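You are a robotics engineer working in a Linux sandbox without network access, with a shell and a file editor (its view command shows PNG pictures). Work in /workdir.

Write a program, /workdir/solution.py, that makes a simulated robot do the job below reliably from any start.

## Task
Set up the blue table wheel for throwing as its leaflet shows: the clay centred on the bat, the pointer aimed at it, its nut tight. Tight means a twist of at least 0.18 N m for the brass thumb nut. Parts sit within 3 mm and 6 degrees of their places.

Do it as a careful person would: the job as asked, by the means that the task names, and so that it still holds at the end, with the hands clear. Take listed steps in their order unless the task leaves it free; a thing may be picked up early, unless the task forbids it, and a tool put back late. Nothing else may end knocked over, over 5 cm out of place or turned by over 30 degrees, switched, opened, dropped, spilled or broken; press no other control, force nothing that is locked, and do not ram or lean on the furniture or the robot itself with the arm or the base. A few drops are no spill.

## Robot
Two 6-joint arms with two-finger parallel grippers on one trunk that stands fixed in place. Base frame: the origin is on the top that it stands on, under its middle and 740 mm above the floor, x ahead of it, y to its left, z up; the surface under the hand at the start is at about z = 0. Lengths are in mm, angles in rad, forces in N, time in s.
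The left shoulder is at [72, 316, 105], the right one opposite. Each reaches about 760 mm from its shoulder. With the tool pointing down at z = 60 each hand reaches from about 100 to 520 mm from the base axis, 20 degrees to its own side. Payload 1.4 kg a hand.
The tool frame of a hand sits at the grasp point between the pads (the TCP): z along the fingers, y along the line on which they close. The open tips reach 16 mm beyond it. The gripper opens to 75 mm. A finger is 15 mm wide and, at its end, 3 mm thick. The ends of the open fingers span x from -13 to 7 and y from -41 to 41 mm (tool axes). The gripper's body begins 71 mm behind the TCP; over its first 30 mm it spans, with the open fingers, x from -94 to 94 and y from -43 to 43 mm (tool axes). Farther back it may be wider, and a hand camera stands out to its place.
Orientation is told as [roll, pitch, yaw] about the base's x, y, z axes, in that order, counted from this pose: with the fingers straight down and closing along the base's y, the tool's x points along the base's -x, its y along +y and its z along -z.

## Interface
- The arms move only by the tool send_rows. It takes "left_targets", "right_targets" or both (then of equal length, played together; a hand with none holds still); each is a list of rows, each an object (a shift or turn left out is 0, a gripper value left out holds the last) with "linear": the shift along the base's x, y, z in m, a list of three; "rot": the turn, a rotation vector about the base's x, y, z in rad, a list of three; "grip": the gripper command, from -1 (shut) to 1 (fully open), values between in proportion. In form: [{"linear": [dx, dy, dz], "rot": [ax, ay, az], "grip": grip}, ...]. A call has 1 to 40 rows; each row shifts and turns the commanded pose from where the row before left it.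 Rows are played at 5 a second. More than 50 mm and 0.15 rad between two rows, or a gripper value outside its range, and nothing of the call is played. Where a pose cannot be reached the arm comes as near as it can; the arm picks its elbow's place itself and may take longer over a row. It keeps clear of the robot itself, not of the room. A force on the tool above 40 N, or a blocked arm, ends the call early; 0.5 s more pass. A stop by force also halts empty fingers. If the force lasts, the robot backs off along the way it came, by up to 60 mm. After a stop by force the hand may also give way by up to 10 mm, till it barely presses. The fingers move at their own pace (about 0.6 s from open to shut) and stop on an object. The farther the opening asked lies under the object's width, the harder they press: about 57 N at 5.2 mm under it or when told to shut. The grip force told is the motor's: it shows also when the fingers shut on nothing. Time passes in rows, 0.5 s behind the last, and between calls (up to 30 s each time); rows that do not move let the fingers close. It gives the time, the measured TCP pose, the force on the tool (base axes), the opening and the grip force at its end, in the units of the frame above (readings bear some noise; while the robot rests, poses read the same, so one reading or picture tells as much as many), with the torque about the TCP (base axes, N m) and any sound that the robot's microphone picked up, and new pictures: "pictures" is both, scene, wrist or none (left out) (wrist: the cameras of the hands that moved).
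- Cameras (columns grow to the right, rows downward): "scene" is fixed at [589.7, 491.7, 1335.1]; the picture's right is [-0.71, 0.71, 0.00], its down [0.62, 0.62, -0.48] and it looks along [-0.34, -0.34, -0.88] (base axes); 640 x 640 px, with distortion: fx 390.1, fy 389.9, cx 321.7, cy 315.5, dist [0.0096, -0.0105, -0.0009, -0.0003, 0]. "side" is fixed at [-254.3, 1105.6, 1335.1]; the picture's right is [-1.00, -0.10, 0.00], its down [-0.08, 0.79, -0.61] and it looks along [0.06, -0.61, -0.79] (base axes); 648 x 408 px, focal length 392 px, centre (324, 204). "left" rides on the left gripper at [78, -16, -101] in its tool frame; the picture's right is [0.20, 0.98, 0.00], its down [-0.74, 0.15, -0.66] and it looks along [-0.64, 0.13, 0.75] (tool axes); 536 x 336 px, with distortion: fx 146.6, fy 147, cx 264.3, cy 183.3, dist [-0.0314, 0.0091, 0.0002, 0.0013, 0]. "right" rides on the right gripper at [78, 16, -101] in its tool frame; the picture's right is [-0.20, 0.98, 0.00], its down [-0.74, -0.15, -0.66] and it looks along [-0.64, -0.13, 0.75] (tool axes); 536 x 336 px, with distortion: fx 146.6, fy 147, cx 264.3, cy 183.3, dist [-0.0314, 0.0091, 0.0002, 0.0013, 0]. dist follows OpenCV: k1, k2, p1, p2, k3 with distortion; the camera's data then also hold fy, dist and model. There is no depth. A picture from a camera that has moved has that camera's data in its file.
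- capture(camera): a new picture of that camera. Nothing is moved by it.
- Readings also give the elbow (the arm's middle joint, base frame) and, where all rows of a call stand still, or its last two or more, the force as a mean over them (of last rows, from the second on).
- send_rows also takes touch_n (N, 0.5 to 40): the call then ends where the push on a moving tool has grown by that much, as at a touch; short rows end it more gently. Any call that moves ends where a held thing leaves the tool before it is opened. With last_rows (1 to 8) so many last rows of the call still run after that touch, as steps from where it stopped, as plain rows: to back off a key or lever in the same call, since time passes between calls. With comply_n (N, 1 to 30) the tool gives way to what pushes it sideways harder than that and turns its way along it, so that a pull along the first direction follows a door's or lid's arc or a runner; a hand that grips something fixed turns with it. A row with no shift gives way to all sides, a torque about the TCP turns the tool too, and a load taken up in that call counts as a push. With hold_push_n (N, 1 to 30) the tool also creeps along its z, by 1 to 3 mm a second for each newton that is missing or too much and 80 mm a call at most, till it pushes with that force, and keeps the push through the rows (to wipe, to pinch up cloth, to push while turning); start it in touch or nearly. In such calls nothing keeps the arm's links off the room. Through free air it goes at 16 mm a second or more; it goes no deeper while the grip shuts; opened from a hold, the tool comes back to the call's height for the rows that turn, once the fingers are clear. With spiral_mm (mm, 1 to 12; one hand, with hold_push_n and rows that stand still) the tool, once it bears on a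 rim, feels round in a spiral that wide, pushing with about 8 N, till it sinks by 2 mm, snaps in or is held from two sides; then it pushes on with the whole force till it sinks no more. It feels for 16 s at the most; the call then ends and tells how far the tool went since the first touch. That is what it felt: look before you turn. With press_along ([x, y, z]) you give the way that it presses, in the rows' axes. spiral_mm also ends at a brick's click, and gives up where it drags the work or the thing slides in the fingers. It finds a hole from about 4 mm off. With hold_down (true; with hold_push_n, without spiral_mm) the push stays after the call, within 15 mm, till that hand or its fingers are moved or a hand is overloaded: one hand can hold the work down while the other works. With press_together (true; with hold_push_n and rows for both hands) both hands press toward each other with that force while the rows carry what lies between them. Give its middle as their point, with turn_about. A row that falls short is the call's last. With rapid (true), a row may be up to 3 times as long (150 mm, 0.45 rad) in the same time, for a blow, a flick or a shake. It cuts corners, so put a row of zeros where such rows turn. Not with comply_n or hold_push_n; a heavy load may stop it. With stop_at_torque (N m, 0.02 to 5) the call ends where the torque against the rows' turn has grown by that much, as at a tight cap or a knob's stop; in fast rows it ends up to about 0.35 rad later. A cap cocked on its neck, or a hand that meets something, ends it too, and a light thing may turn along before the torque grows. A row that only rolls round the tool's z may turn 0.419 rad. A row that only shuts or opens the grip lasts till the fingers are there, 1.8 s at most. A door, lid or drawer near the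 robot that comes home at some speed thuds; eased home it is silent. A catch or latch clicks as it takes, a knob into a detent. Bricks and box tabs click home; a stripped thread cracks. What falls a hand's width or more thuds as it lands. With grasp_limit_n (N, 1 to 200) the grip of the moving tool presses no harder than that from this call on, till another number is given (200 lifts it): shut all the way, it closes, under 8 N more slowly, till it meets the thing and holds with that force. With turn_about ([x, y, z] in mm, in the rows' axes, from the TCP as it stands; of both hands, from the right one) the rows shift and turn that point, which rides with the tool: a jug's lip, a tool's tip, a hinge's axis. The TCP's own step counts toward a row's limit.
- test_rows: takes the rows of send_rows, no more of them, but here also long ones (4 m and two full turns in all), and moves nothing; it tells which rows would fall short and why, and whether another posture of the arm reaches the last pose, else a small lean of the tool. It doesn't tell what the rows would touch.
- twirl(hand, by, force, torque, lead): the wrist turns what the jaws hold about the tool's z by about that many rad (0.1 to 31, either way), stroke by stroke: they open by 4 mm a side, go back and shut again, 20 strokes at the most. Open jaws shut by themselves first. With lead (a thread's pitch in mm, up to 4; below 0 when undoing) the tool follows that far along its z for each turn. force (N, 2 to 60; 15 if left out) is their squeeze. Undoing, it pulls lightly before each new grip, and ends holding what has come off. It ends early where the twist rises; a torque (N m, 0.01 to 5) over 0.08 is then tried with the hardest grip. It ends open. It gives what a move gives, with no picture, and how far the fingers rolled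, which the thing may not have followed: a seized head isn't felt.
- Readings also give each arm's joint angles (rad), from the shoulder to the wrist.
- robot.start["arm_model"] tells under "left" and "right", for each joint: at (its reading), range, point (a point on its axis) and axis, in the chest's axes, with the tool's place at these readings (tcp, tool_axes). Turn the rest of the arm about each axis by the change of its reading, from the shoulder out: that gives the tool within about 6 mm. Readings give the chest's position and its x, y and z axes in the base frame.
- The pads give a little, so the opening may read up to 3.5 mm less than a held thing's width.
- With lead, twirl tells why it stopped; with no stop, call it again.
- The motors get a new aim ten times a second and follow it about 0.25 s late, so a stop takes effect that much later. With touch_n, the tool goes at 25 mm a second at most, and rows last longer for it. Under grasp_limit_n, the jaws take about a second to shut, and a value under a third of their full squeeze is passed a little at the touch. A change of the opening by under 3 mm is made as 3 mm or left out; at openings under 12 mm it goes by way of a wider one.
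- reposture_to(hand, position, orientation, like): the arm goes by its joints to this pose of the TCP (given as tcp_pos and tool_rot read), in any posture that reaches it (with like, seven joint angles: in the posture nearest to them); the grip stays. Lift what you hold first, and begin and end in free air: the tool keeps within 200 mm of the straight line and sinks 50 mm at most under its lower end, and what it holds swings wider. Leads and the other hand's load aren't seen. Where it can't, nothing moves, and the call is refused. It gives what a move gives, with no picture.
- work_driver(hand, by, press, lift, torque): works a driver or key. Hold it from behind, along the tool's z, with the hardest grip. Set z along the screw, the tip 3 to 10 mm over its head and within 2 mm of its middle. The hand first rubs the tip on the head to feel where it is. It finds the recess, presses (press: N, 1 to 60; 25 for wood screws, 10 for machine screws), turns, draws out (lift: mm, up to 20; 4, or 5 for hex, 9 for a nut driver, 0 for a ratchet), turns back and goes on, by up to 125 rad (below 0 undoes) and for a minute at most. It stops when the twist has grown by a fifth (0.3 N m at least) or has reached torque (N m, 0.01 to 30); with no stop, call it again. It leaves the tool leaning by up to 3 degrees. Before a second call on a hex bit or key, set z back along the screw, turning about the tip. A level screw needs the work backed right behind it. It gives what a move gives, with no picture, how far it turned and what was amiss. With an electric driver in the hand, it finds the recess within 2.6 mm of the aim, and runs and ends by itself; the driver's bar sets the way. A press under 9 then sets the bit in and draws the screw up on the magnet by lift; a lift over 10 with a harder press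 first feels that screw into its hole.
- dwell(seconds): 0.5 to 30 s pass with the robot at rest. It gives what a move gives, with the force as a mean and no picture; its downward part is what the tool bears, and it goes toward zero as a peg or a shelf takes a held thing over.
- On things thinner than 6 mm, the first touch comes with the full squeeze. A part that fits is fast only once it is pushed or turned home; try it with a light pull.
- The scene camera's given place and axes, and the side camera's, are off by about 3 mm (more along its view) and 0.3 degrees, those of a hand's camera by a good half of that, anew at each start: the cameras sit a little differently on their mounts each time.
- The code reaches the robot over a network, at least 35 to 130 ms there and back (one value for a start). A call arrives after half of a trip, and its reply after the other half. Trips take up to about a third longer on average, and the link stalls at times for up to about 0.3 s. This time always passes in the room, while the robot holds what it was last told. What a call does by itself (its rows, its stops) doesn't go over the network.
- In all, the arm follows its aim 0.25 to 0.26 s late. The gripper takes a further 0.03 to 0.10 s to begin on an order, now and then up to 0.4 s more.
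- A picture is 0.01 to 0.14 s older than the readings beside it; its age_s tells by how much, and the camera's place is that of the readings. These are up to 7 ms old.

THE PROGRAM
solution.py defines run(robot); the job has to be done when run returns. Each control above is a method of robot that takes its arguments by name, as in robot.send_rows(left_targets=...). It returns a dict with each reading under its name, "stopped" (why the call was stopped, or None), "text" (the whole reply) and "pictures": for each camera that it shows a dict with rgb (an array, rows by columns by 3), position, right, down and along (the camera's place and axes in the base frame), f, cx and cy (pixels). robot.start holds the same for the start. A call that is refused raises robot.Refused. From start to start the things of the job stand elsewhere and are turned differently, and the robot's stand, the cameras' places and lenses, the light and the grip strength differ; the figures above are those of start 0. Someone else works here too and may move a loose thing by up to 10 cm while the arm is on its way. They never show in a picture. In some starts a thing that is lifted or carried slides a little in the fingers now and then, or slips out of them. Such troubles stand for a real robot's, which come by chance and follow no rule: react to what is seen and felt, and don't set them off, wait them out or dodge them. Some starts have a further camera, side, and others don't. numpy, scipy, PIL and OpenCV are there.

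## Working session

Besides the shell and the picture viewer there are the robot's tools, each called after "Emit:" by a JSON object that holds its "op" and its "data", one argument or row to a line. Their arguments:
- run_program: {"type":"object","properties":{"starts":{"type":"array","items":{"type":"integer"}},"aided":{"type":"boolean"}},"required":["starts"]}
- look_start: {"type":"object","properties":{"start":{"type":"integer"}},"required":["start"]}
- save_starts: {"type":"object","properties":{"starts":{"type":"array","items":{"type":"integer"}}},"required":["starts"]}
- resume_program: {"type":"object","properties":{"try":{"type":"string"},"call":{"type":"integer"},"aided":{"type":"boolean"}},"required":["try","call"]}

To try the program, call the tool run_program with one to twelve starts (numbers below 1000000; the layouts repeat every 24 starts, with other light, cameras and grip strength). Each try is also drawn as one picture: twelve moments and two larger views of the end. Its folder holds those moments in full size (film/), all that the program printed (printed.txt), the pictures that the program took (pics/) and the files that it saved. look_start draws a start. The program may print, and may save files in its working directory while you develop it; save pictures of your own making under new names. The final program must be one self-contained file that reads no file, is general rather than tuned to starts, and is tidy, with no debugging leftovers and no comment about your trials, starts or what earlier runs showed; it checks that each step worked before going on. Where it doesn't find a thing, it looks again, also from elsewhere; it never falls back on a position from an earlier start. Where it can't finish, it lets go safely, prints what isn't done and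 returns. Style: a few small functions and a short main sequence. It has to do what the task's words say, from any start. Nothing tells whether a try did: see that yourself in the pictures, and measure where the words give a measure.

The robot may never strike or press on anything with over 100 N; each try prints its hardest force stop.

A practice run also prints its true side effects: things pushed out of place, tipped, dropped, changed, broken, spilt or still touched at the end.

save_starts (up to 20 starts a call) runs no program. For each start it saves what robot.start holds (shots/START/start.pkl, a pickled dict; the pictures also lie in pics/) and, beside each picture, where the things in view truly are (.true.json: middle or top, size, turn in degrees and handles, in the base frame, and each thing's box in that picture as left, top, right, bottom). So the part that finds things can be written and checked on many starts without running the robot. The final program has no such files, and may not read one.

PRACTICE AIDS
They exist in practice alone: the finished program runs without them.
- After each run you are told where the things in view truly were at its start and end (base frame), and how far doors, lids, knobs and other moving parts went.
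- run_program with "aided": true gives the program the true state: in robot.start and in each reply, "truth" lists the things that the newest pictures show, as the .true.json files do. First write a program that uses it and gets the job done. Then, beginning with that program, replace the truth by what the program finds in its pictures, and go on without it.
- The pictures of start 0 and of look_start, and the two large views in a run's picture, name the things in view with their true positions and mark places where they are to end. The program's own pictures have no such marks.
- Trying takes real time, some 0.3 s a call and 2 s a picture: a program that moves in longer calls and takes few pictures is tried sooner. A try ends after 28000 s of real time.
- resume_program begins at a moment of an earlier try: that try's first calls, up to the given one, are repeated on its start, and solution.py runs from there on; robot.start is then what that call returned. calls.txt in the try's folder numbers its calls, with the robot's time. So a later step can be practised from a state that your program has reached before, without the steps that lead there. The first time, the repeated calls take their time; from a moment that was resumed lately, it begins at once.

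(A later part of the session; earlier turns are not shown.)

```bash
cd /workdir && ls && ls runs | tail -5 && wc -l src/*.py
```

```text
a0.py
a1.py
a2.py
a3.py
a4.py
b1.py
b2.py
b3.py
b5.py
ba.py
ba0.pkl
ba1.pkl
ba2.pkl
ba2.py
ba3.py
base0.py
build.py
c0.py
c1.py
c2.py
c3.py
cm.py
cm2.py
d1.py
d2.py
d3.py
d4.py
devhook.py
devlib.py
dv.py
e1.py
e2.py
e3.py
e4.py
ed.py
f1.py
f2.py
f3.py
fb.py
ff.py
fin.py
fin2.py
fin3.py
fin4.py
fz.py
g1.py
g2.py
g3.py
g4.py
h0.py
h1.py
h1a.out
h2.py
h3.py
h4.py
h5.py
h6.py
ha_a.out
ha_b.out
hb.py
hb_a.out
hb_b.out
hc.py
hd_045_start107.pkl
hd_046_start112.pkl
hs.py
k0.py
kfit.py
kin.py
lf.py
lf2.py
lg.sh
lg2.sh
lg3.sh
lg4.sh
lg5.sh
lg6.sh
lg7.sh
m1.py
m1a.out
m2.py
m205.out
m3.py
m4.py
m5.py
mL.pkl
m_035_start111.pkl
m_035_start77.pkl
m_035_start90.pkl
m_035_start92.pkl
m_035_start96.pkl
m_035_start97.pkl
mem.py
mem2.py
models0.py
mont.py
notes.sh
o1.out
o1_old.out
o2.out
o2_old.out
o3.py
ortho.py
ovm.py
p1.py
p2.py
p3.py
p4.py
pics
q1.py
r1.py
rp.py
runs
s1.out
s1.py
s2.py
s3.py
s3_0.pkl
s3_1.pkl
s4.py
s5.py
s5_0.pkl
s5_1.pkl
s6.py
s7.py
shots
sl.py
solution.py
src
src_v1
src_v2
src_v3
src_v4
src_v5
src_v6
src_v7
src_v8
st1.py
st2.py
st2a.out
st2b.out
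st3.py
st3a.out
st3b.out
start0
survey.py
t1.py
t2.py
t3.py
t4.py
t5.py
t6.py
t7.out
t7.py
t7a.out
t7b.out
t8.out
t8.py
t8a.out
t9.py
tbl.py
v
x1.py
x10.py
x11.py
x12.py
x13.py
x14.py
x15.py
x16.py
x2.py
x3.py
x4.py
x5.py
x6.py
x7.py
x8.py
x9.py
xdrop.py
zb.py
zm.py
056_start239
056_start240
056_start241
056_start242
056_start243
  103 src/10_poses.py
  162 src/20_shapes.py
   82 src/30_kinematics.py
   99 src/40_belief.py
  225 src/50_vision.py
  277 src/60_arm.py
  225 src/70_cell.py
  218 src/75_grasps.py
  449 src/80_handling.py
  142 src/85_nut.py
   59 src/90_main.py
 2041 total
```

```bash
cd /workdir && cat src/70_cell.py
```

```text
# ------------------------------------------------------------ finding the parts

NO_EDGES = np.zeros((0, 12))
# What stands round the wheel and must be left alone: its leaflet, the next counter with its stock, the other kit.
BENCH = Shape(Solid(np.vstack([block(110, 216, 0, 0, 316), block(36, 216, 285, 285, 390)])),
              Solid(block(450, 300, 0, 20, 0, 760)), Solid(block(245, 175, 0, 78, -80, 675)),
              *[Solid(rod(24, 0, top, x, -500)) for x, top in ((-120, 11), (-42, 11), (36, 11), (115, 39))],
              Solid(block(140, 35, 0, 75, 0, -595)), Solid(block(160, 100, 0, 200, 0, -750)),
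              Solid(np.vstack([block(120, 220, 0, 0, 296, -760), block(40, 220, 290, 290, 376, -760)])), edges=NO_EDGES)
TRUNK = Shape(Solid(block(40, 40, 0, 900)), *[Solid(points) for y in (300, -300) for points in
                                               (block(40, 105, 0, 12, 60, y), rod(63, 0, 185, 60, y))], edges=NO_EDGES)
REST = Shape(*[Solid(block(55, 6, -28, 0, y=y)) for y in (36, -36)], Solid(block(6, 30, -28, -18)))
IN_RACK = [('pin', (-50, 0, 30)), ('pin', (-5, 0, 30)), ('post', (45, 0, 4))]
GRID = 3
FAR_EDGE = 750
TONES = np.array([(1 / 3, 1 / 3, 1 / 3), (1, -1.22, 0.22), (0.133, 1.133, -0.867)])


class Looks(NamedTuple):
    """How a part shows on the top. Colours are brightness, redness and yellowness against the top's."""
    colour: tuple
    spread: tuple
    level: float          # the height of its outline over its origin
    headings: np.ndarray  # those that look different
    feet: tuple = (0,)    # the heights at which it may lie

    def likeness(self, colours, leeway=1.0):
        return np.exp(-np.square(np.square((colours - self.colour) / self.spread / leeway)).sum(2))


LOOKS = {
    'wheel': Looks((-0.2, -0.62, -0.76), (1, 0.35, 0.4), DECK, np.arange(-40, 41, 10) * DEG),
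    'pan': Looks((0.5, -0.115, -0.16), (0.9, 0.06, 0.18), 20, turns(24)),
    'head': Looks((0.6, -0.13, -0.22), (0.6, 0.06, 0.15), 20, turns(18) / 2),
    'bat': Looks((-0.3, 0.6, -0.16), (1, 0.3, 0.3), 9, turns(18) / 2, (28, 0)),
    'rack': Looks((0.3, 0, 0.16), (0.45, 0.06, 0.1), 30, turns(36)),
    'pointer': Looks((-1.3, -0.05, -0.85), (0.9, 0.3, 0.45), 7, turns(36)),
    'ball': Looks((-0.1, -0.08, 0.25), (0.8, 0.045, 0.15), 22, turns(1)),
    'nut': Looks((-0.45, -0.08, 0.8), (0.8, 0.25, 0.45), 10, turns(1)),
    'pin': Looks((0.2, -0.09, -0.3), (0.9, 0.09, 0.15), 8, turns(1)),
    'post': Looks((0.2, -0.1, -0.31), (0.7, 0.08, 0.15), 12, turns(1)),
}


@functools.lru_cache
def stencil(name, heading):
    """Weights that are positive on a part's outline from above and negative round it."""
    shape, gap = SHAPES[name], round(LOOKS[name].level / 2.5 / GRID)
    n = int(norm(shape.points[:, :2], axis=1).max() / GRID) + gap + 4
    points = np.stack(np.mgrid[-n:n + 1, -n:n + 1, -1:0], -1).reshape(-1, 3) * GRID @ spin(heading)[:3, :3]
    inside = shape.hides(3000 * Z, points).reshape(2 * n + 1, -1)
    away = cv2.distanceTransform(np.uint8(~inside), cv2.DIST_L2, 5)
    ring = (away > gap) & (away <= gap + 3)
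    return inside / inside.sum() - 0.8 * ring / ring.sum()


@functools.lru_cache
def plane(level):
    """A grid of points at one height over the top."""
    x, y = np.mgrid[20:780:GRID, -520:950:GRID]
    return np.stack([x, y, np.full(x.shape, level)], -1)


def sharpness(view, points):
    """How well the picture shows these points of the top; 0 where something known hides the top."""
    eye = view.camera.pose[:3, 3]
    rays = points.reshape(-1, 3) - eye
    weight = (-rays[:, 2] * 500 ** 2 / norm(rays, axis=1) ** 3) ** 2
    weight *= (rays[:, 2] < 0) & (weight > 0.03)
    weight[weight > 0] *= view.in_sight(None, eye + (rays * (0.5 - eye[2]) / rays[:, 2:])[weight > 0])
    return np.minimum(weight, 2).reshape(points.shape[:-1])


def tones(view, points):
    uv = np.float32(view.pixels(place(inv(view.camera.pose), points)))
    return np.log(cv2.remap(view.image, uv, None, cv2.INTER_LINEAR) + 8) @ TONES.T


def top_colour(view):
    points = plane(0)[::4, ::4]
    seen, colour = tones(view, points)[sharpness(view, points) > 0], np.array([4.45, 0.18, 2.46])
    for width in (0.07, 0.06, 0.04, 0.04):
        alike = (np.abs(seen - colour) < [1, width, 2 * width]).all(1)
        colour = np.median(seen[alike], 0) if alike.any() else colour
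    return colour


def focus(view, part):
    """From now on only those edges count fully in the picture that can be the part's."""
    view.blank_known()
    if not part.shape.large:
        likeness = LOOKS[part.name].likeness(np.log(cv2.blur(view.image, (3, 3)) + 8) @ TONES.T - top_colour(view), 1.3)
        view.tinted = cv2.dilate(np.float32(2 * likeness).clip(0.35, 1), np.ones((9, 9)))


def guesses(views, name):
    """The few poses at which a part's outline covers its colour best, each with its score."""
    looks, maps = LOOKS[name], []
    for foot in looks.feet:
        points, likeness, total = plane(foot + looks.level), 0, 0.05
        for view in views:
            weight = cv2.resize(sharpness(view, points[1::3, 1::3]), points.shape[1::-1])
            likeness += weight * looks.likeness(tones(view, points) - top_colour(view))
            total += weight
        maps.append([cv2.filter2D(np.float32(likeness / total), -1, stencil(name, a), borderType=cv2.BORDER_CONSTANT)
                     for a in looks.headings])
    scores = np.array(maps)
    least = max(0.15, 0.75 * scores.max())
    for _ in range(4):
        f, k, i, j = np.unravel_index(scores.argmax(), scores.shape)
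        if scores[f, k, i, j] > least:
            yield pose([*points[i, j, :2], looks.feet[f]], looks.headings[k] * Z), scores[f, k, i, j]
        scores[f, np.cos(looks.headings - looks.headings[k]) > 0.95, max(i - 6, 0):i + 7, max(j - 6, 0):j + 7] = 0


def dropped(points, middle, moves, tilt, relief):
    """Gives each motion of a part about its middle the height and lean at which the part rests on the relief."""
    chance, points = np.random.default_rng(0), np.float32(points[::len(points) // 120 + 1])
    moves[:, 2] = np.inf
    for lean in tilt * np.array([0, 1, 1, 1, 0.7, 0.7, 0.5, 0.5, 0.3, 0.3, 0.2]):
        trial = moves + chance.normal(size=moves.shape) * [0, 0, 0, lean, lean, 0]
        turned = points @ np.float32(Rotation.from_rotvec(-trial[:, 3:]).as_matrix())
        i, j = [np.int32((turned[..., k] + trial[:, k:k + 1] + middle[k] - plane(0)[0, 0, k]) / GRID + 0.5)
                .clip(0, relief.shape[k] - 1) for k in (0, 1)]
        trial[:, 2] = (relief[i, j] - turned[..., 2]).max(1)
        moves = np.where(trial[:, 2:3] < moves[:, 2:3], trial, moves)
    return moves


class Cell:
    """The robot, the things that it has seen and those that it still misses."""

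    def __init__(self, robot):
        self.robot, self.belief = robot, Belief()
        self.things = [Body(self.belief, np.eye(4), shape=TRUNK)]
        self.arms = [Arm(self, side) for side in ('left', 'right')]
        self.missing = [Body(self.belief, None, np.ones(6), shape=SHAPES[name], name=name)
                        for name in ('wheel', 'head', 'pan', 'pan', 'bat', 'rack', 'pointer', 'ball', 'nut')]

    def named(self, name):
        return [thing for thing in self.things if thing.name == name]

    def solids(self, without=()):
        posed = [(thing.pose, solid) for thing in self.things if thing not in without for solid in thing.shape.solids]
        return [(inv(T), place(T, solid.middle), solid) for T, solid in posed]

    def seek(self, views):
        """Looks for the missing parts in these pictures."""
        sigma = [6, 6, 0.2, 0.002, 0.002, 0.12]
        for part in list(self.missing):
            if part.name != 'wheel' and not self.named('wheel'):
                break
            best = 0, None, []
            for T, score in guesses(views, part.name):
                part.put(T, sigma)
                worth = {view: sharpness(view, place(T, part.shape.points)).mean() for view in views}
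                good = sorted([view for view in views if worth[view] > 0.1 * max(worth.values())], key=worth.get)[::-1]
                fit = np.mean([view.match(part, True).fit for view in good[:2]] or 0)
                log('      cand', part.name, show(T), round(score, 2), round(fit, 2), len(good))
                if fit > (0.2 if part.name == 'ball' else 0.45):
                    best = max(best, (fit + score, T, good), key=lambda b: b[0])
            if best[0]:
                part.put(best[1], sigma)
                first, *rest = best[2]
                match = first.match(part, True)
                part.loosen([50, 50, 0, 0, 0, 0.3], part.pose)
                first.observe(part, match=match)
                for view in rest:
                    view.observe(part, True)
                self.enter(part)

    def enter(self, part):
        """Adds a part that was found, and what goes with it."""
        self.missing.remove(part)
        self.things.append(part)
        if part.name == 'wheel':
            self.things.append(Body(self.belief, np.eye(4), parent=part, shape=BENCH))
        if part.name == 'bat' and part.pose[2, 3] > 20:
            self.things.append(Body(self.belief, part.pose, [2, 2, 0.5, 0.005, 0.005, 0.05], shape=REST, name='rest'))
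        if part.name == 'rack':
            part.shape = SHAPES['bare rack']
            self.things += [Body(self.belief, pose(at), [0.5, 0.5, 0.2, 0.01, 0.01, 0.03], part, SHAPES[name], name)
                            for name, at in IN_RACK]

    def ground(self, points):
        """The height of the parts that lie at each of these points of the top."""
        height, parts = np.zeros(len(points)), [thing for thing in self.things if thing.name]
        for rise in 2.0 ** np.arange(7, -2, -1):
            height += rise * ~unhidden(1e5 * Z, points + np.outer(height + rise, Z), parts)
        return height

    def bears(self, part, T, within):
        """Whether the part could lie at T: on the top or on another part, and inside nothing."""
        points, fixed = place(T, part.shape.points), [thing for thing in self.things if not thing.name]
        return (points[:, 0].max() < FAR_EDGE and least_gap(points, self.solids()) > -within
                and least_gap(points, self.solids(fixed)) < within)

    def levelled(self, part, T, lie):
        """The pose near T at which the part lies level so."""
        middle, (x, y, _) = place(T, part.shape.middle), (T @ inv(lie))[:3, 0]
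        T = pose(middle * [1, 1, 0], np.arctan2(y, x) * Z) @ pose(-place(lie, part.shape.middle) * [1, 1, 0]) @ lie
        points = place(T, part.shape.points)
        return lifted(T, np.percentile(self.ground(points * [1, 1, 0]), 85))

    def hunt(self, part, lies, views, point, reach):
        """The likeliest poses for a part that lies about a point in one of several ways, level or not."""
        chance, size, found = np.random.default_rng(0), part.shape.radius, []
        tilt, relief = 0.3 if size > 50 else 0.03, self.ground(plane(0).reshape(-1, 3)).reshape(plane(0).shape[:2])
        for lie, heading in itertools.product(lies, turns(12)):
            middle = pose(place(lie, part.shape.middle))
            T, A = pose(point, heading * Z) @ inv(middle) @ lie, adjoint(inv(lie) @ middle @ spin(-heading))
            moves = chance.normal(size=(min(150 * reach, 9000), 6)) * [reach, reach, 0, 0, 0, 0.2]
            moves = dropped(place(T, part.shape.points) - point, point, moves, tilt, relief) @ A.T
            doubt = A * np.square([2 * reach, 2 * reach, 150, tilt, tilt, 0.3]) @ A.T
            score, move = search([(view, view.edges(part, T, alone=True)) for view in views], T, moves, doubt,
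                                 [r for r in BLURS[:-1] if r < max(4, size / 5)])
            found.append((score, T @ step(move), lie))
        kept = []
        for _, T, lie in sorted(found, key=lambda f: -f[0]):
            marks = np.r_[place(T, part.shape.middle), 20 * T[:3, 2], 20 * T[:3, 0] * (size > 50)]
            if all(norm(marks - other) > 4 for other in kept) and self.bears(part, T, 12):
                kept.append(marks)
                yield T, lie
```

```bash
cd /workdir && cat src/80_handling.py
```

```text
# ------------------------------------------------------------------- handling

HOME = 2.3    # a part that is this near the bottom of its seat is in
RUN_OUT = 22  # room for the post to slide down in the fingers on its way
SEATED = np.array([0.7, 0.7, 0.3, 0.02, 0.02, 0.03])
# How far short of its seat and aside a part lands, try by try. As it presses, the soft wrist slides it ahead.
LANDINGS = [(0, 0), (0, 0), (2.7, 0), (2.7, -1), (0, 0), (3.5, 1.2), (3.5, -2), (0, 0), (2, 0), (2.7, 2.2)]
# Where the hands look from: the side, the arm's heading in degrees and how far it leans out.
OVERVIEWS = [[('left', 30, 0), ('left', 0, 0.5), ('left', -5, 0), ('left', -50, 0), ('right', 45, 0), ('right', 10, 0.1)],
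             [('right', -10, 0), ('right', 25, 0.5), ('right', -25, 0), ('left', -28, 0), ('left', 30, 0.5), ('left', 50, 0)]]


def grasped(hold, part):
    """The pads have centred the part and lined it up with themselves."""
    arm = hold.arm
    part.attach(arm)
    part.T = part.T @ hold.grasp.askew @ inv(hold.grasp.tool)
    part.loosen([0.3, 2, 0.3, 0.1, 0.01, 0.05], arm.pose)
    part.settle(arm.pose @ inv(hold.grasp.tool), [9, 0.3, 9, 0.015, 1, 0.015], arm.pose, arm)
    arm.hold, arm.payload = hold, (place(part.local, part.shape.middle), KINDS[part.name].mass)


def may_slide(hold, part, sink=1.5, turn=0.005):
    """A held part may sink in the fingers and droop round the line between them."""
    pads = place(part.pose, hold.grasp.point)
    lever = norm((part.middle - pads)[:2])
    part.loosen([0.1, 0.1, sink, 0.002, 0.002, 0.002], pose(pads))
    part.loosen([0, 0, 0, 0, turn + lever / 1500, 0], pose(pads - hold.arm.pose[:3, 3]) @ hold.arm.pose)


def park(arm):
    T = arm.lookout(-25 * arm.chain.sign)[6]
    if norm(offset(arm.pose, T)[:3]) > 30:
        arm.travel(T)


def overview(cell, places):
    """Pictures of the whole top from above."""
    views = []
    for side, azimuth, out in places:
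        arm = cell.arms[side == 'right']
        if arm.other.q[0] > 0.3 or arm.other.q[1] > 0.3:
            park(arm.other)
        with contextlib.suppress(Failed):
            arm.travel(arm.lookout(azimuth, out)[6], 75)
        views.append(arm.snapshot())
    return views


def survey(cell):
    """Looks over the whole top, and once more from other places if a part is still missing."""
    for places in OVERVIEWS:
        cell.seek(overview(cell, places))
        if not cell.missing:
            return
    raise Failed('not found: ' + ', '.join(part.name for part in cell.missing))


def visit(cell, arms, points, distances, worth, obstacles=()):
    """Takes a hand to where its camera sees these points well; gives the arm, or None if there is no such place."""
    solids, ways = cell.solids() + list(obstacles), []
    for arm, distance, heading, tilt in itertools.product(arms, distances, turns(24), (5, 25, 40, 55, 70, 85)):
        T = tool(points.mean(0), heading, tilt * DEG) @ pose((-40, 0, -distance))
        ease, eye = arm.ease(T, 75, solids), (T @ arm.camera.local)[:3, 3]
        if ease > 0.2:
            seen = unhidden(eye, points, [thing for thing in cell.things if not thing.held]).mean()
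            ways.append((min(ease, 0.7) + 2 * seen - distance / 300 + worth(eye), arm, T))
    for _, arm, T in sorted(ways, key=lambda way: -way[0])[:12:3]:
        with contextlib.suppress(Failed):
            if not arm.other.held:
                park(arm.other)
            arm.travel(T, 75)
            log('   watch', arm.side, round(_, 2), show(T))
            return arm


def ring(point, radius):
    return point + rod(radius, 0, 0, sides=8)


def loose_round(cell, point):
    return [thing for thing in cell.things if thing.name not in ('', 'wheel') and not thing.parent
            and norm(thing.middle - point) < 100 + thing.shape.radius]


def look_round(cell, part, point, radius, distance, views, count):
    """Adds pictures of a place where the part may be, each taken from another side."""
    points = ring(point, radius)
    points[:, 2] = cell.ground(points).clip(0, 130) + 8
    for _ in range(count):
        sights = [unit(view.camera.pose[:3, 3] - points.mean(0)) for view in views]
        arm = visit(cell, cell.arms, points, [distance], lambda eye: min(
            [3 * norm(unit(eye - points.mean(0)) - sight) for sight in sights] + [2]) + unit(eye - points.mean(0))[2])
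        if arm:
            views.append(arm.snapshot(*loose_round(cell, point)))
            focus(views[-1], part)


def weigh(part, views, T, sigma, parent):
    """Puts the part at T and corrects it by the pictures; gives how much of its edges is found, and how much is in sight."""
    part.put(T, 1e-3 * np.ones(6), parent)
    part.loosen(sigma, pose(part.middle))
    for view in views[::-1]:
        view.observe(part, not parent)
    matches = [view.match(part, False) for view in views]
    return sum(match.support for match in matches), sum(match.support / (match.fit + 0.01) + 1 for match in matches)


def suspects(cell, part, views, point, reach, seats):
    """Where the part may be: how much likelier that is than a leaning pose, then the pose, its sigma and its parent."""
    for base, seat in seats:
        if norm((place(base.pose @ seat, part.shape.middle) - point)[:2]) < 2.5 * reach:
            yield 0.15, (seat, SEATED, base)
    for T, lie in itertools.islice(cell.hunt(part, lies_of(part.name), views, point, reach), 6):
        yield 0.06 + 0.02 * (lie is UPRIGHT), (cell.levelled(part, T, lie), [3, 3, 0.4, 0.004, 0.004, 0.1], None)
        yield 0.0, (T, [3, 3, 3, 0.06, 0.06, 0.1], None)


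def best_pose(cell, part, views, point, reach, seats):
    """Puts the part at the pose about a point that the pictures bear out best; gives the share of its edges that fits."""
    belief, best = cell.belief, (0, 0, None)
    mean, cov = belief.mean, belief.cov
    for bonus, where in list(suspects(cell, part, views, point, reach, seats)):
        belief.mean, belief.cov = mean.copy(), cov.copy()
        found, shown = weigh(part, views, *where)
        log('      try', bonus, show(part.pose), round(found), round(found / shown, 2), cell.bears(part, part.pose, 5))
        twin = any(norm(other.middle - part.middle) < 9 for other in cell.named(part.name))
        unmistakable = part.shape.large and found > 0.72 * shown
        if not twin and (unmistakable or cell.bears(part, part.pose, 5)):
            best = max(best, (found + (bonus - SEEN) * shown, found / shown, where), key=lambda b: b[0])
    belief.mean, belief.cov = mean, cov
    if best[2]:
        weigh(part, views, *best[2])
    return best[1]


def likely_places(cell, part, last):
    """Where the thing was last, then where its colour shows, then farther off; each with how widely to search."""
    yield from [(last, 50), (last, 110)]
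    for places in OVERVIEWS * (part.name in LOOKS):
        yield from [(place(T, part.shape.middle) * [1, 1, 0], 25) for T, _ in guesses(overview(cell, places), part.name)]
    yield from [(last + 180 * way, 90) for way in (Y, -Y, -X, X)]


def find_again(cell, part, seats=()):
    """Looks for a thing that is not where it was, and makes sure of it from near."""
    away = [thing for thing in cell.things if part in (thing, thing.parent)]
    cell.things[:] = [thing for thing in cell.things if thing not in away]
    last = part.middle * [1, 1, 0]
    for thing in loose_round(cell, last):
        thing.loosen([3, 3, 0, 0, 0, 0.04], thing.pose)
    for point, reach in likely_places(cell, part, last):
        views, before = [], (cell.belief.mean.copy(), cell.belief.cov.copy())
        look_round(cell, part, point, reach, 100 + 1.5 * reach, views, 3)
        if views and best_pose(cell, part, views, point, reach, seats) > SEEN:
            point = part.middle * [1, 1, 0]
            look_round(cell, part, point, part.shape.radius / 2, 50 + part.shape.radius, views, 2)
            if best_pose(cell, part, views, point, round(6 + part.shape.radius / 7), seats) > FOUND + part.shape.radius / 1000:
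                cell.things += away
                part.faint = norm(point - last) < 8
                return
        cell.belief.mean, cell.belief.cov = before
    raise Failed(f'the {part.name} is lost')


def release(hold, part):
    hold.arm.payload = NO_LOAD
    hold.arm.grip(hold.opening)
    hold.arm.move(backed_off(hold.arm.pose, part.name), pace=10)


def close_in(hold, part, share):
    """Takes the open fingers down to the part, but for a share of the way."""
    arm = hold.arm
    for _ in range(2):
        T = part.pose @ hold.grasp.askew
        goal = between(T, approach(T, hold.grasp, part.name), share)
        arm.reach(goal, 1.5 if share else 0.7, pace=6, touch_n=10)
        if norm(offset(arm.pose, goal)[:3]) < 4:
            return
    arm.balked.append(T)
    release(hold, part)
    raise Lost(part, 'cannot be reached so')


def take(hold, part):
    """Picks the part up and draws it clear of where it lay."""
    arm, kind = hold.arm, KINDS[part.name]
    rack = [part.parent] if part.parent in arm.cell.named('rack') else []
    park(arm.other)
    arm.travel(approach(part.pose @ hold.grasp.askew, hold.grasp, part.name), hold.opening)
    part.loosen(TURNED * (not rack), pose(part.pose[:3, 3]))
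    for share in (1, 0.55, 0):
        fits = arm.look(*rack, part)
        if share and max(fits[body] + 0.2 * body.faint for body in (*rack, part)) < THERE:
            raise Lost((*rack, part)[0], 'is not where it was')
        close_in(hold, part, share)
    arm.look(part)
    arm.grip(0, grasp_limit_n=kind.force)
    if abs(arm.opening - hold.grasp.width) > 6 or arm.opening < 2:
        release(hold, part)
        raise Lost(part, 'was missed by the fingers')
    grasped(hold, part)
    clear = part.middle[2] + kind.sink + 8
    arm.move(lifted(arm.pose, kind.sink + 6), pace=6)
    for _ in range(4):
        arm.move(lifted(arm.pose, 15))
        may_slide(hold, part)
        arm.look(part)
        if part.middle[2] > clear:
            break


class Placing:
    """A held part on its way to a seat on a base or on the top, with one of the turns that look the same."""

    def __init__(self, hold, part, base, seat, turn):
        self.hold, self.arm, self.part, self.base = hold, hold.arm, part, base
        self.seat, self.turned = seat, seat @ spin(turn)
        self.rim, self.watcher, self.lead = KINDS[part.name].sink if base else 0, None, np.zeros(3)

    def over(self, height):
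        return lifted(self.base.pose @ self.turned if self.base else self.turned, height)

    @property
    def miss(self):
        return offset(self.over(0), self.part.pose)

    def tool(self, height):
        return pose(self.lead) @ self.over(height) @ inv(self.part.local)

    def look(self):
        both = self.part, *[self.base] * bool(self.base)
        fit = self.arm.look(*both)[self.part]
        return max(fit, self.watcher.look(*both[::-1])[self.part] - 0.1) if self.watcher else fit

    def bumped(self, turn):
        """Looks after a touch, which may rock a loose base and turn a round part in the fingers."""
        if self.base and self.base.parent:
            self.base.loosen([0.2, 0.2, 0, 0.02, 0.02, 0.01], self.base.pose)
        if self.part.held and KINDS[self.part.name].symmetry > 4:
            may_slide(self.hold, self.part, 0.2, turn)
        return self.look()

    def arrive(self):
        self.arm.travel(self.tool(self.rim + 16 + RUN_OUT * (self.part.name == 'post')))
        may_slide(self.hold, self.part)
        if self.base and self.part.name in ('ball', 'post', 'pointer', 'nut'):
            self.watch()

    def watch(self):
        """One camera tells distance poorly, so the free hand comes to look from the side."""
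        point, chain, cell = self.over(self.rim + 3)[:3, 3], self.arm.chain, self.arm.cell
        taken = [self.arm.bulk(chain.frames(chain.joints(self.tool(height))[0])) for height in (0, self.rim + 16)]
        sight = unit((point - self.arm.camera.pose[:3, 3]) * [1, 1, 0])
        self.watcher = visit(cell, [self.arm.other], ring(point, 8), (100, 140, 190),
                             lambda eye: -abs(unit((point - eye) * [1, 1, 0]) @ sight), taken)
        if self.watcher:
            self.watcher.look(*cell.named('wheel'))

    def hover(self):
        for height in (10, 4):
            self.look()
            if self.arm.posture(self.tool(self.rim))[1] < -0.03:
                raise Failed(f'the {self.part.name} has turned too far in the fingers')
            self.arm.reach(self.tool(self.rim + height), 0.2 + height / 8, pace=5, touch_n=15)
        if self.bumped(0) < THERE and self.rim and self.part.shape.radius > 60:
            raise Failed(f'the {self.part.name} has shifted in the fingers')

    def touch_down(self, depth=4, force=5):
        self.arm.move(self.tool(-depth), pace=2, touch_n=force)
        self.bumped(0.02)
        log('   left', self.miss[:3])

    def feel(self):
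        self.arm.send([self.arm.reading] * 3, hold_push_n=8, spiral_mm=3, press_along=[0, 0, -1])
        self.bumped(0.06)
        log('   left after spiral', self.miss[:3])

    def is_under(self, height, within=5):
        return self.miss[2] < height and norm(self.miss[:2]) < within

    def lower(self):
        """Goes down from touch to touch and feels round where the part bears on a ledge; tells whether it got in."""
        ledge, deep = self.rim, max(HOME, 0.4 * self.rim)
        for force in (5, 7, 9, 11):
            self.touch_down(force=force + 2 * self.lead.any())
            if not self.is_under(max(ledge - 1.5, deep)) and self.is_under(np.inf, 2) and not self.lead.any():
                self.feel()
            self.lead = np.zeros(3)
            if self.is_under(HOME) or not self.is_under(ledge - 1.5):
                break
            ledge = self.miss[2]
            self.arm.move(self.tool(ledge + 1))
        return self.is_under(deep, max(5, deep))

    def insert(self):
        ahead = unit((self.arm.pose[:3, 3] - self.arm.frames[3][:3, 3]) * [1, 1, 0])
        for attempt, (short, aside) in enumerate(LANDINGS[2:] if self.part.name == 'post' else LANDINGS[:-2]):
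            if attempt and not self.watcher:
                self.watch()
            self.lead = aside * np.cross(Z, ahead) - short * ahead
            self.hover()
            if self.lower():
                return
            self.arm.move(lifted(self.arm.pose, self.rim + 12 - self.miss[2]), pace=4)
            if attempt % 2:
                self.part.loosen(*self.part.slack)
                self.part.loosen(TURNED, self.part.pose)
            self.bumped(0.01)
        raise Failed(f'the {self.part.name} does not go into its place')

    def true_up(self):
        """Turns a base that was pushed round within its play back, by the part that sits on it."""
        base = self.base
        turn = offset(base.parent.pose @ base.T @ self.turned, self.part.pose)[5]
        log('   TRUE', turn / DEG)
        if abs(turn) > 1.4 * DEG:
            self.arm.swing(base.pose[:3, 3], -1.2 * np.clip(turn, -0.05, 0.05), touch_n=10)
            base.put(base.T, SEATED / 2, base.parent)
            self.look()

    def stand(self):
        for _ in range(3):
            self.hover()
            self.touch_down(0.5, 3)
            if not self.base or norm(self.miss[:2]) < 0.9:
                break
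            self.lead = self.lead - self.miss[:3] * [0.7, 0.7, 0]

    def let_go(self):
        part, fall = self.part, max(self.miss[2] - HOME, 0)
        log('   SEAT', self.miss * [1, 1, 1, 57, 57, 57])
        part.attach(self.base)
        release(self.hold, part)
        part.put(self.seat, SEATED + ([0, 0, fall / 2, 0, 0, 0] if self.rim else [0.8, 0.8, 0.2, 0, 0, 0]), self.base)
        fit = self.bumped(0)
        log('   FREE', offset(self.over(0) @ inv(self.turned) @ self.seat, part.pose) * [1, 1, 1, 57, 57, 57])
        if fit < (FOUND if self.base else SEEN):
            raise Lost(part, 'is not where it was put')


def carry(planner, hold, base, seats):
    """Brings the held part to over that one of the seats at which the arm is most at ease."""
    ways = [Placing(hold, planner.part, base, seat, turn) for seat in seats for turn in turns(planner.kind.symmetry)]
    placing = max(ways, key=lambda way: planner.ease(hold, way.tool(drop_at(way.seat)), way.rim))
    placing.arrive()
    return placing


def set_down(planner, hold, spots):
    placing = carry(planner, hold, None, spots)
    placing.stand()
    hold.arm.move(lifted(hold.arm.pose, 1))
    placing.let_go()


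def nudge(planner):
    """Pushes a part that no hand can take where it lies toward more room."""
    part, (merit, arm, tips, shift) = planner.part, max(planner.nudges(), key=lambda way: way[0], default=[0] * 4)
    if merit > 0:
        log('NOTE nudge', arm.side, round(merit, 2), shift)
        park(arm.other)
        arm.travel(lifted(part.pose @ tips, 35), 0)
        for height in (20, 0):
            arm.look(part)
            arm.reach(lifted(part.pose @ tips, height), 1.2, pace=4, touch_n=6)
        arm.move(pose(shift) @ arm.pose, pace=4, touch_n=8)
        part.put(pose(0.7 * shift) @ part.pose, SURPRISE)
        arm.move(lifted(arm.pose, 35))


def fetch(cell, part, base, seat):
    """Brings a part to just over its seat, if need be by way of a free spot."""
    for _ in range(5):
        planner = Planner(cell, part)
        _, hold, spot = planner.plan(part.pose, like(base.pose @ seat, part.name))
        if hold is None:
            if not part.parent:
                nudge(planner)
            break
        log('PLAN', part.name, hold.arm.side, round(_, 2), spot is not None, show(hold.grasp.tool))
        take(hold, part)
        if spot is None:
            return carry(planner, hold, base, [seat])
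        set_down(planner, hold, [spot])
        if part.name == 'ball':
            raise Lost(part, 'may have rolled')
    raise Failed(f'neither hand can take the {part.name} to its place')


def put_away(arm):
    """Puts down what the hand holds, at a free spot if it can."""
    for part in arm.held:
        planner, hold = Planner(arm.cell, part), arm.hold._replace(grasp=arm.hold.grasp._replace(tool=inv(part.local)))
        spots = [spot for spot in planner.spots(*planner.kind.waits) if planner.bring([hold], spot)]
        with contextlib.suppress(Failed):
            set_down(planner, hold, spots or list(planner.spots(hold.grasp.lie)) or [part.pose])
    for part in arm.held:
        local = part.local
        part.attach(None)
        arm.move(lifted(arm.pose, -part.pose[2, 3]), pace=4, touch_n=5)
        part.put(arm.pose @ local, SURPRISE)
        release(arm.hold, part)


def sits(part, base, seat, within):
    """Whether the part is on its seat; one that fell into it rides on the base from then on."""
    seat = min(like(seat, part.name), key=lambda T: apart(base.pose @ T, part.pose))
    miss = offset(base.pose @ seat, part.pose)
    proud = place(part.pose, part.shape.points)[:, 2].max() - place(base.pose @ seat, part.shape.points)[:, 2].max()
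    if norm(miss[:2]) > within or miss[2] > 3 or proud > 5 or norm(miss[3:]) > 0.2:
        log('NOTE off its seat' if norm(miss[:3]) < 30 else '   away', miss * [1, 1, 1, 57, 57, 57], round(proud, 1))
        return False
    if part.parent is not base:
        part.put(seat, SEATED, base)
    return True


def install(cell, part, base, seat):
    """Puts a part on its seat and sees that it sits there."""
    seats = [(base, seat)] + [(part.parent, part.T)] * bool(part.parent)
    for attempt in range(12):
        try:
            placing = fetch(cell, part, base, seat)
            if placing.rim:
                placing.insert()
            else:
                placing.stand()
            if part.name == 'bat':
                placing.true_up()
            placing.let_go()
        except Lost as lost:
            log('NOTE', lost)
            if part.held:
                hold = part.parent.hold
                part.attach(None)
                release(hold, part)
            find_again(cell, lost.thing, seats * (lost.thing is part))
        except Failed as trouble:
            log('NOTE', trouble)
            for arm in cell.arms:
                put_away(arm)
            find_again(cell, *((part.parent,) if part.parent in cell.named('rack') else (part, seats)))
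        if sits(part, base, seat, 5 if KINDS[part.name].sink else 1.3 + attempt / 10):
            return
    raise Failed(f'the {part.name} does not stay in its place')
```

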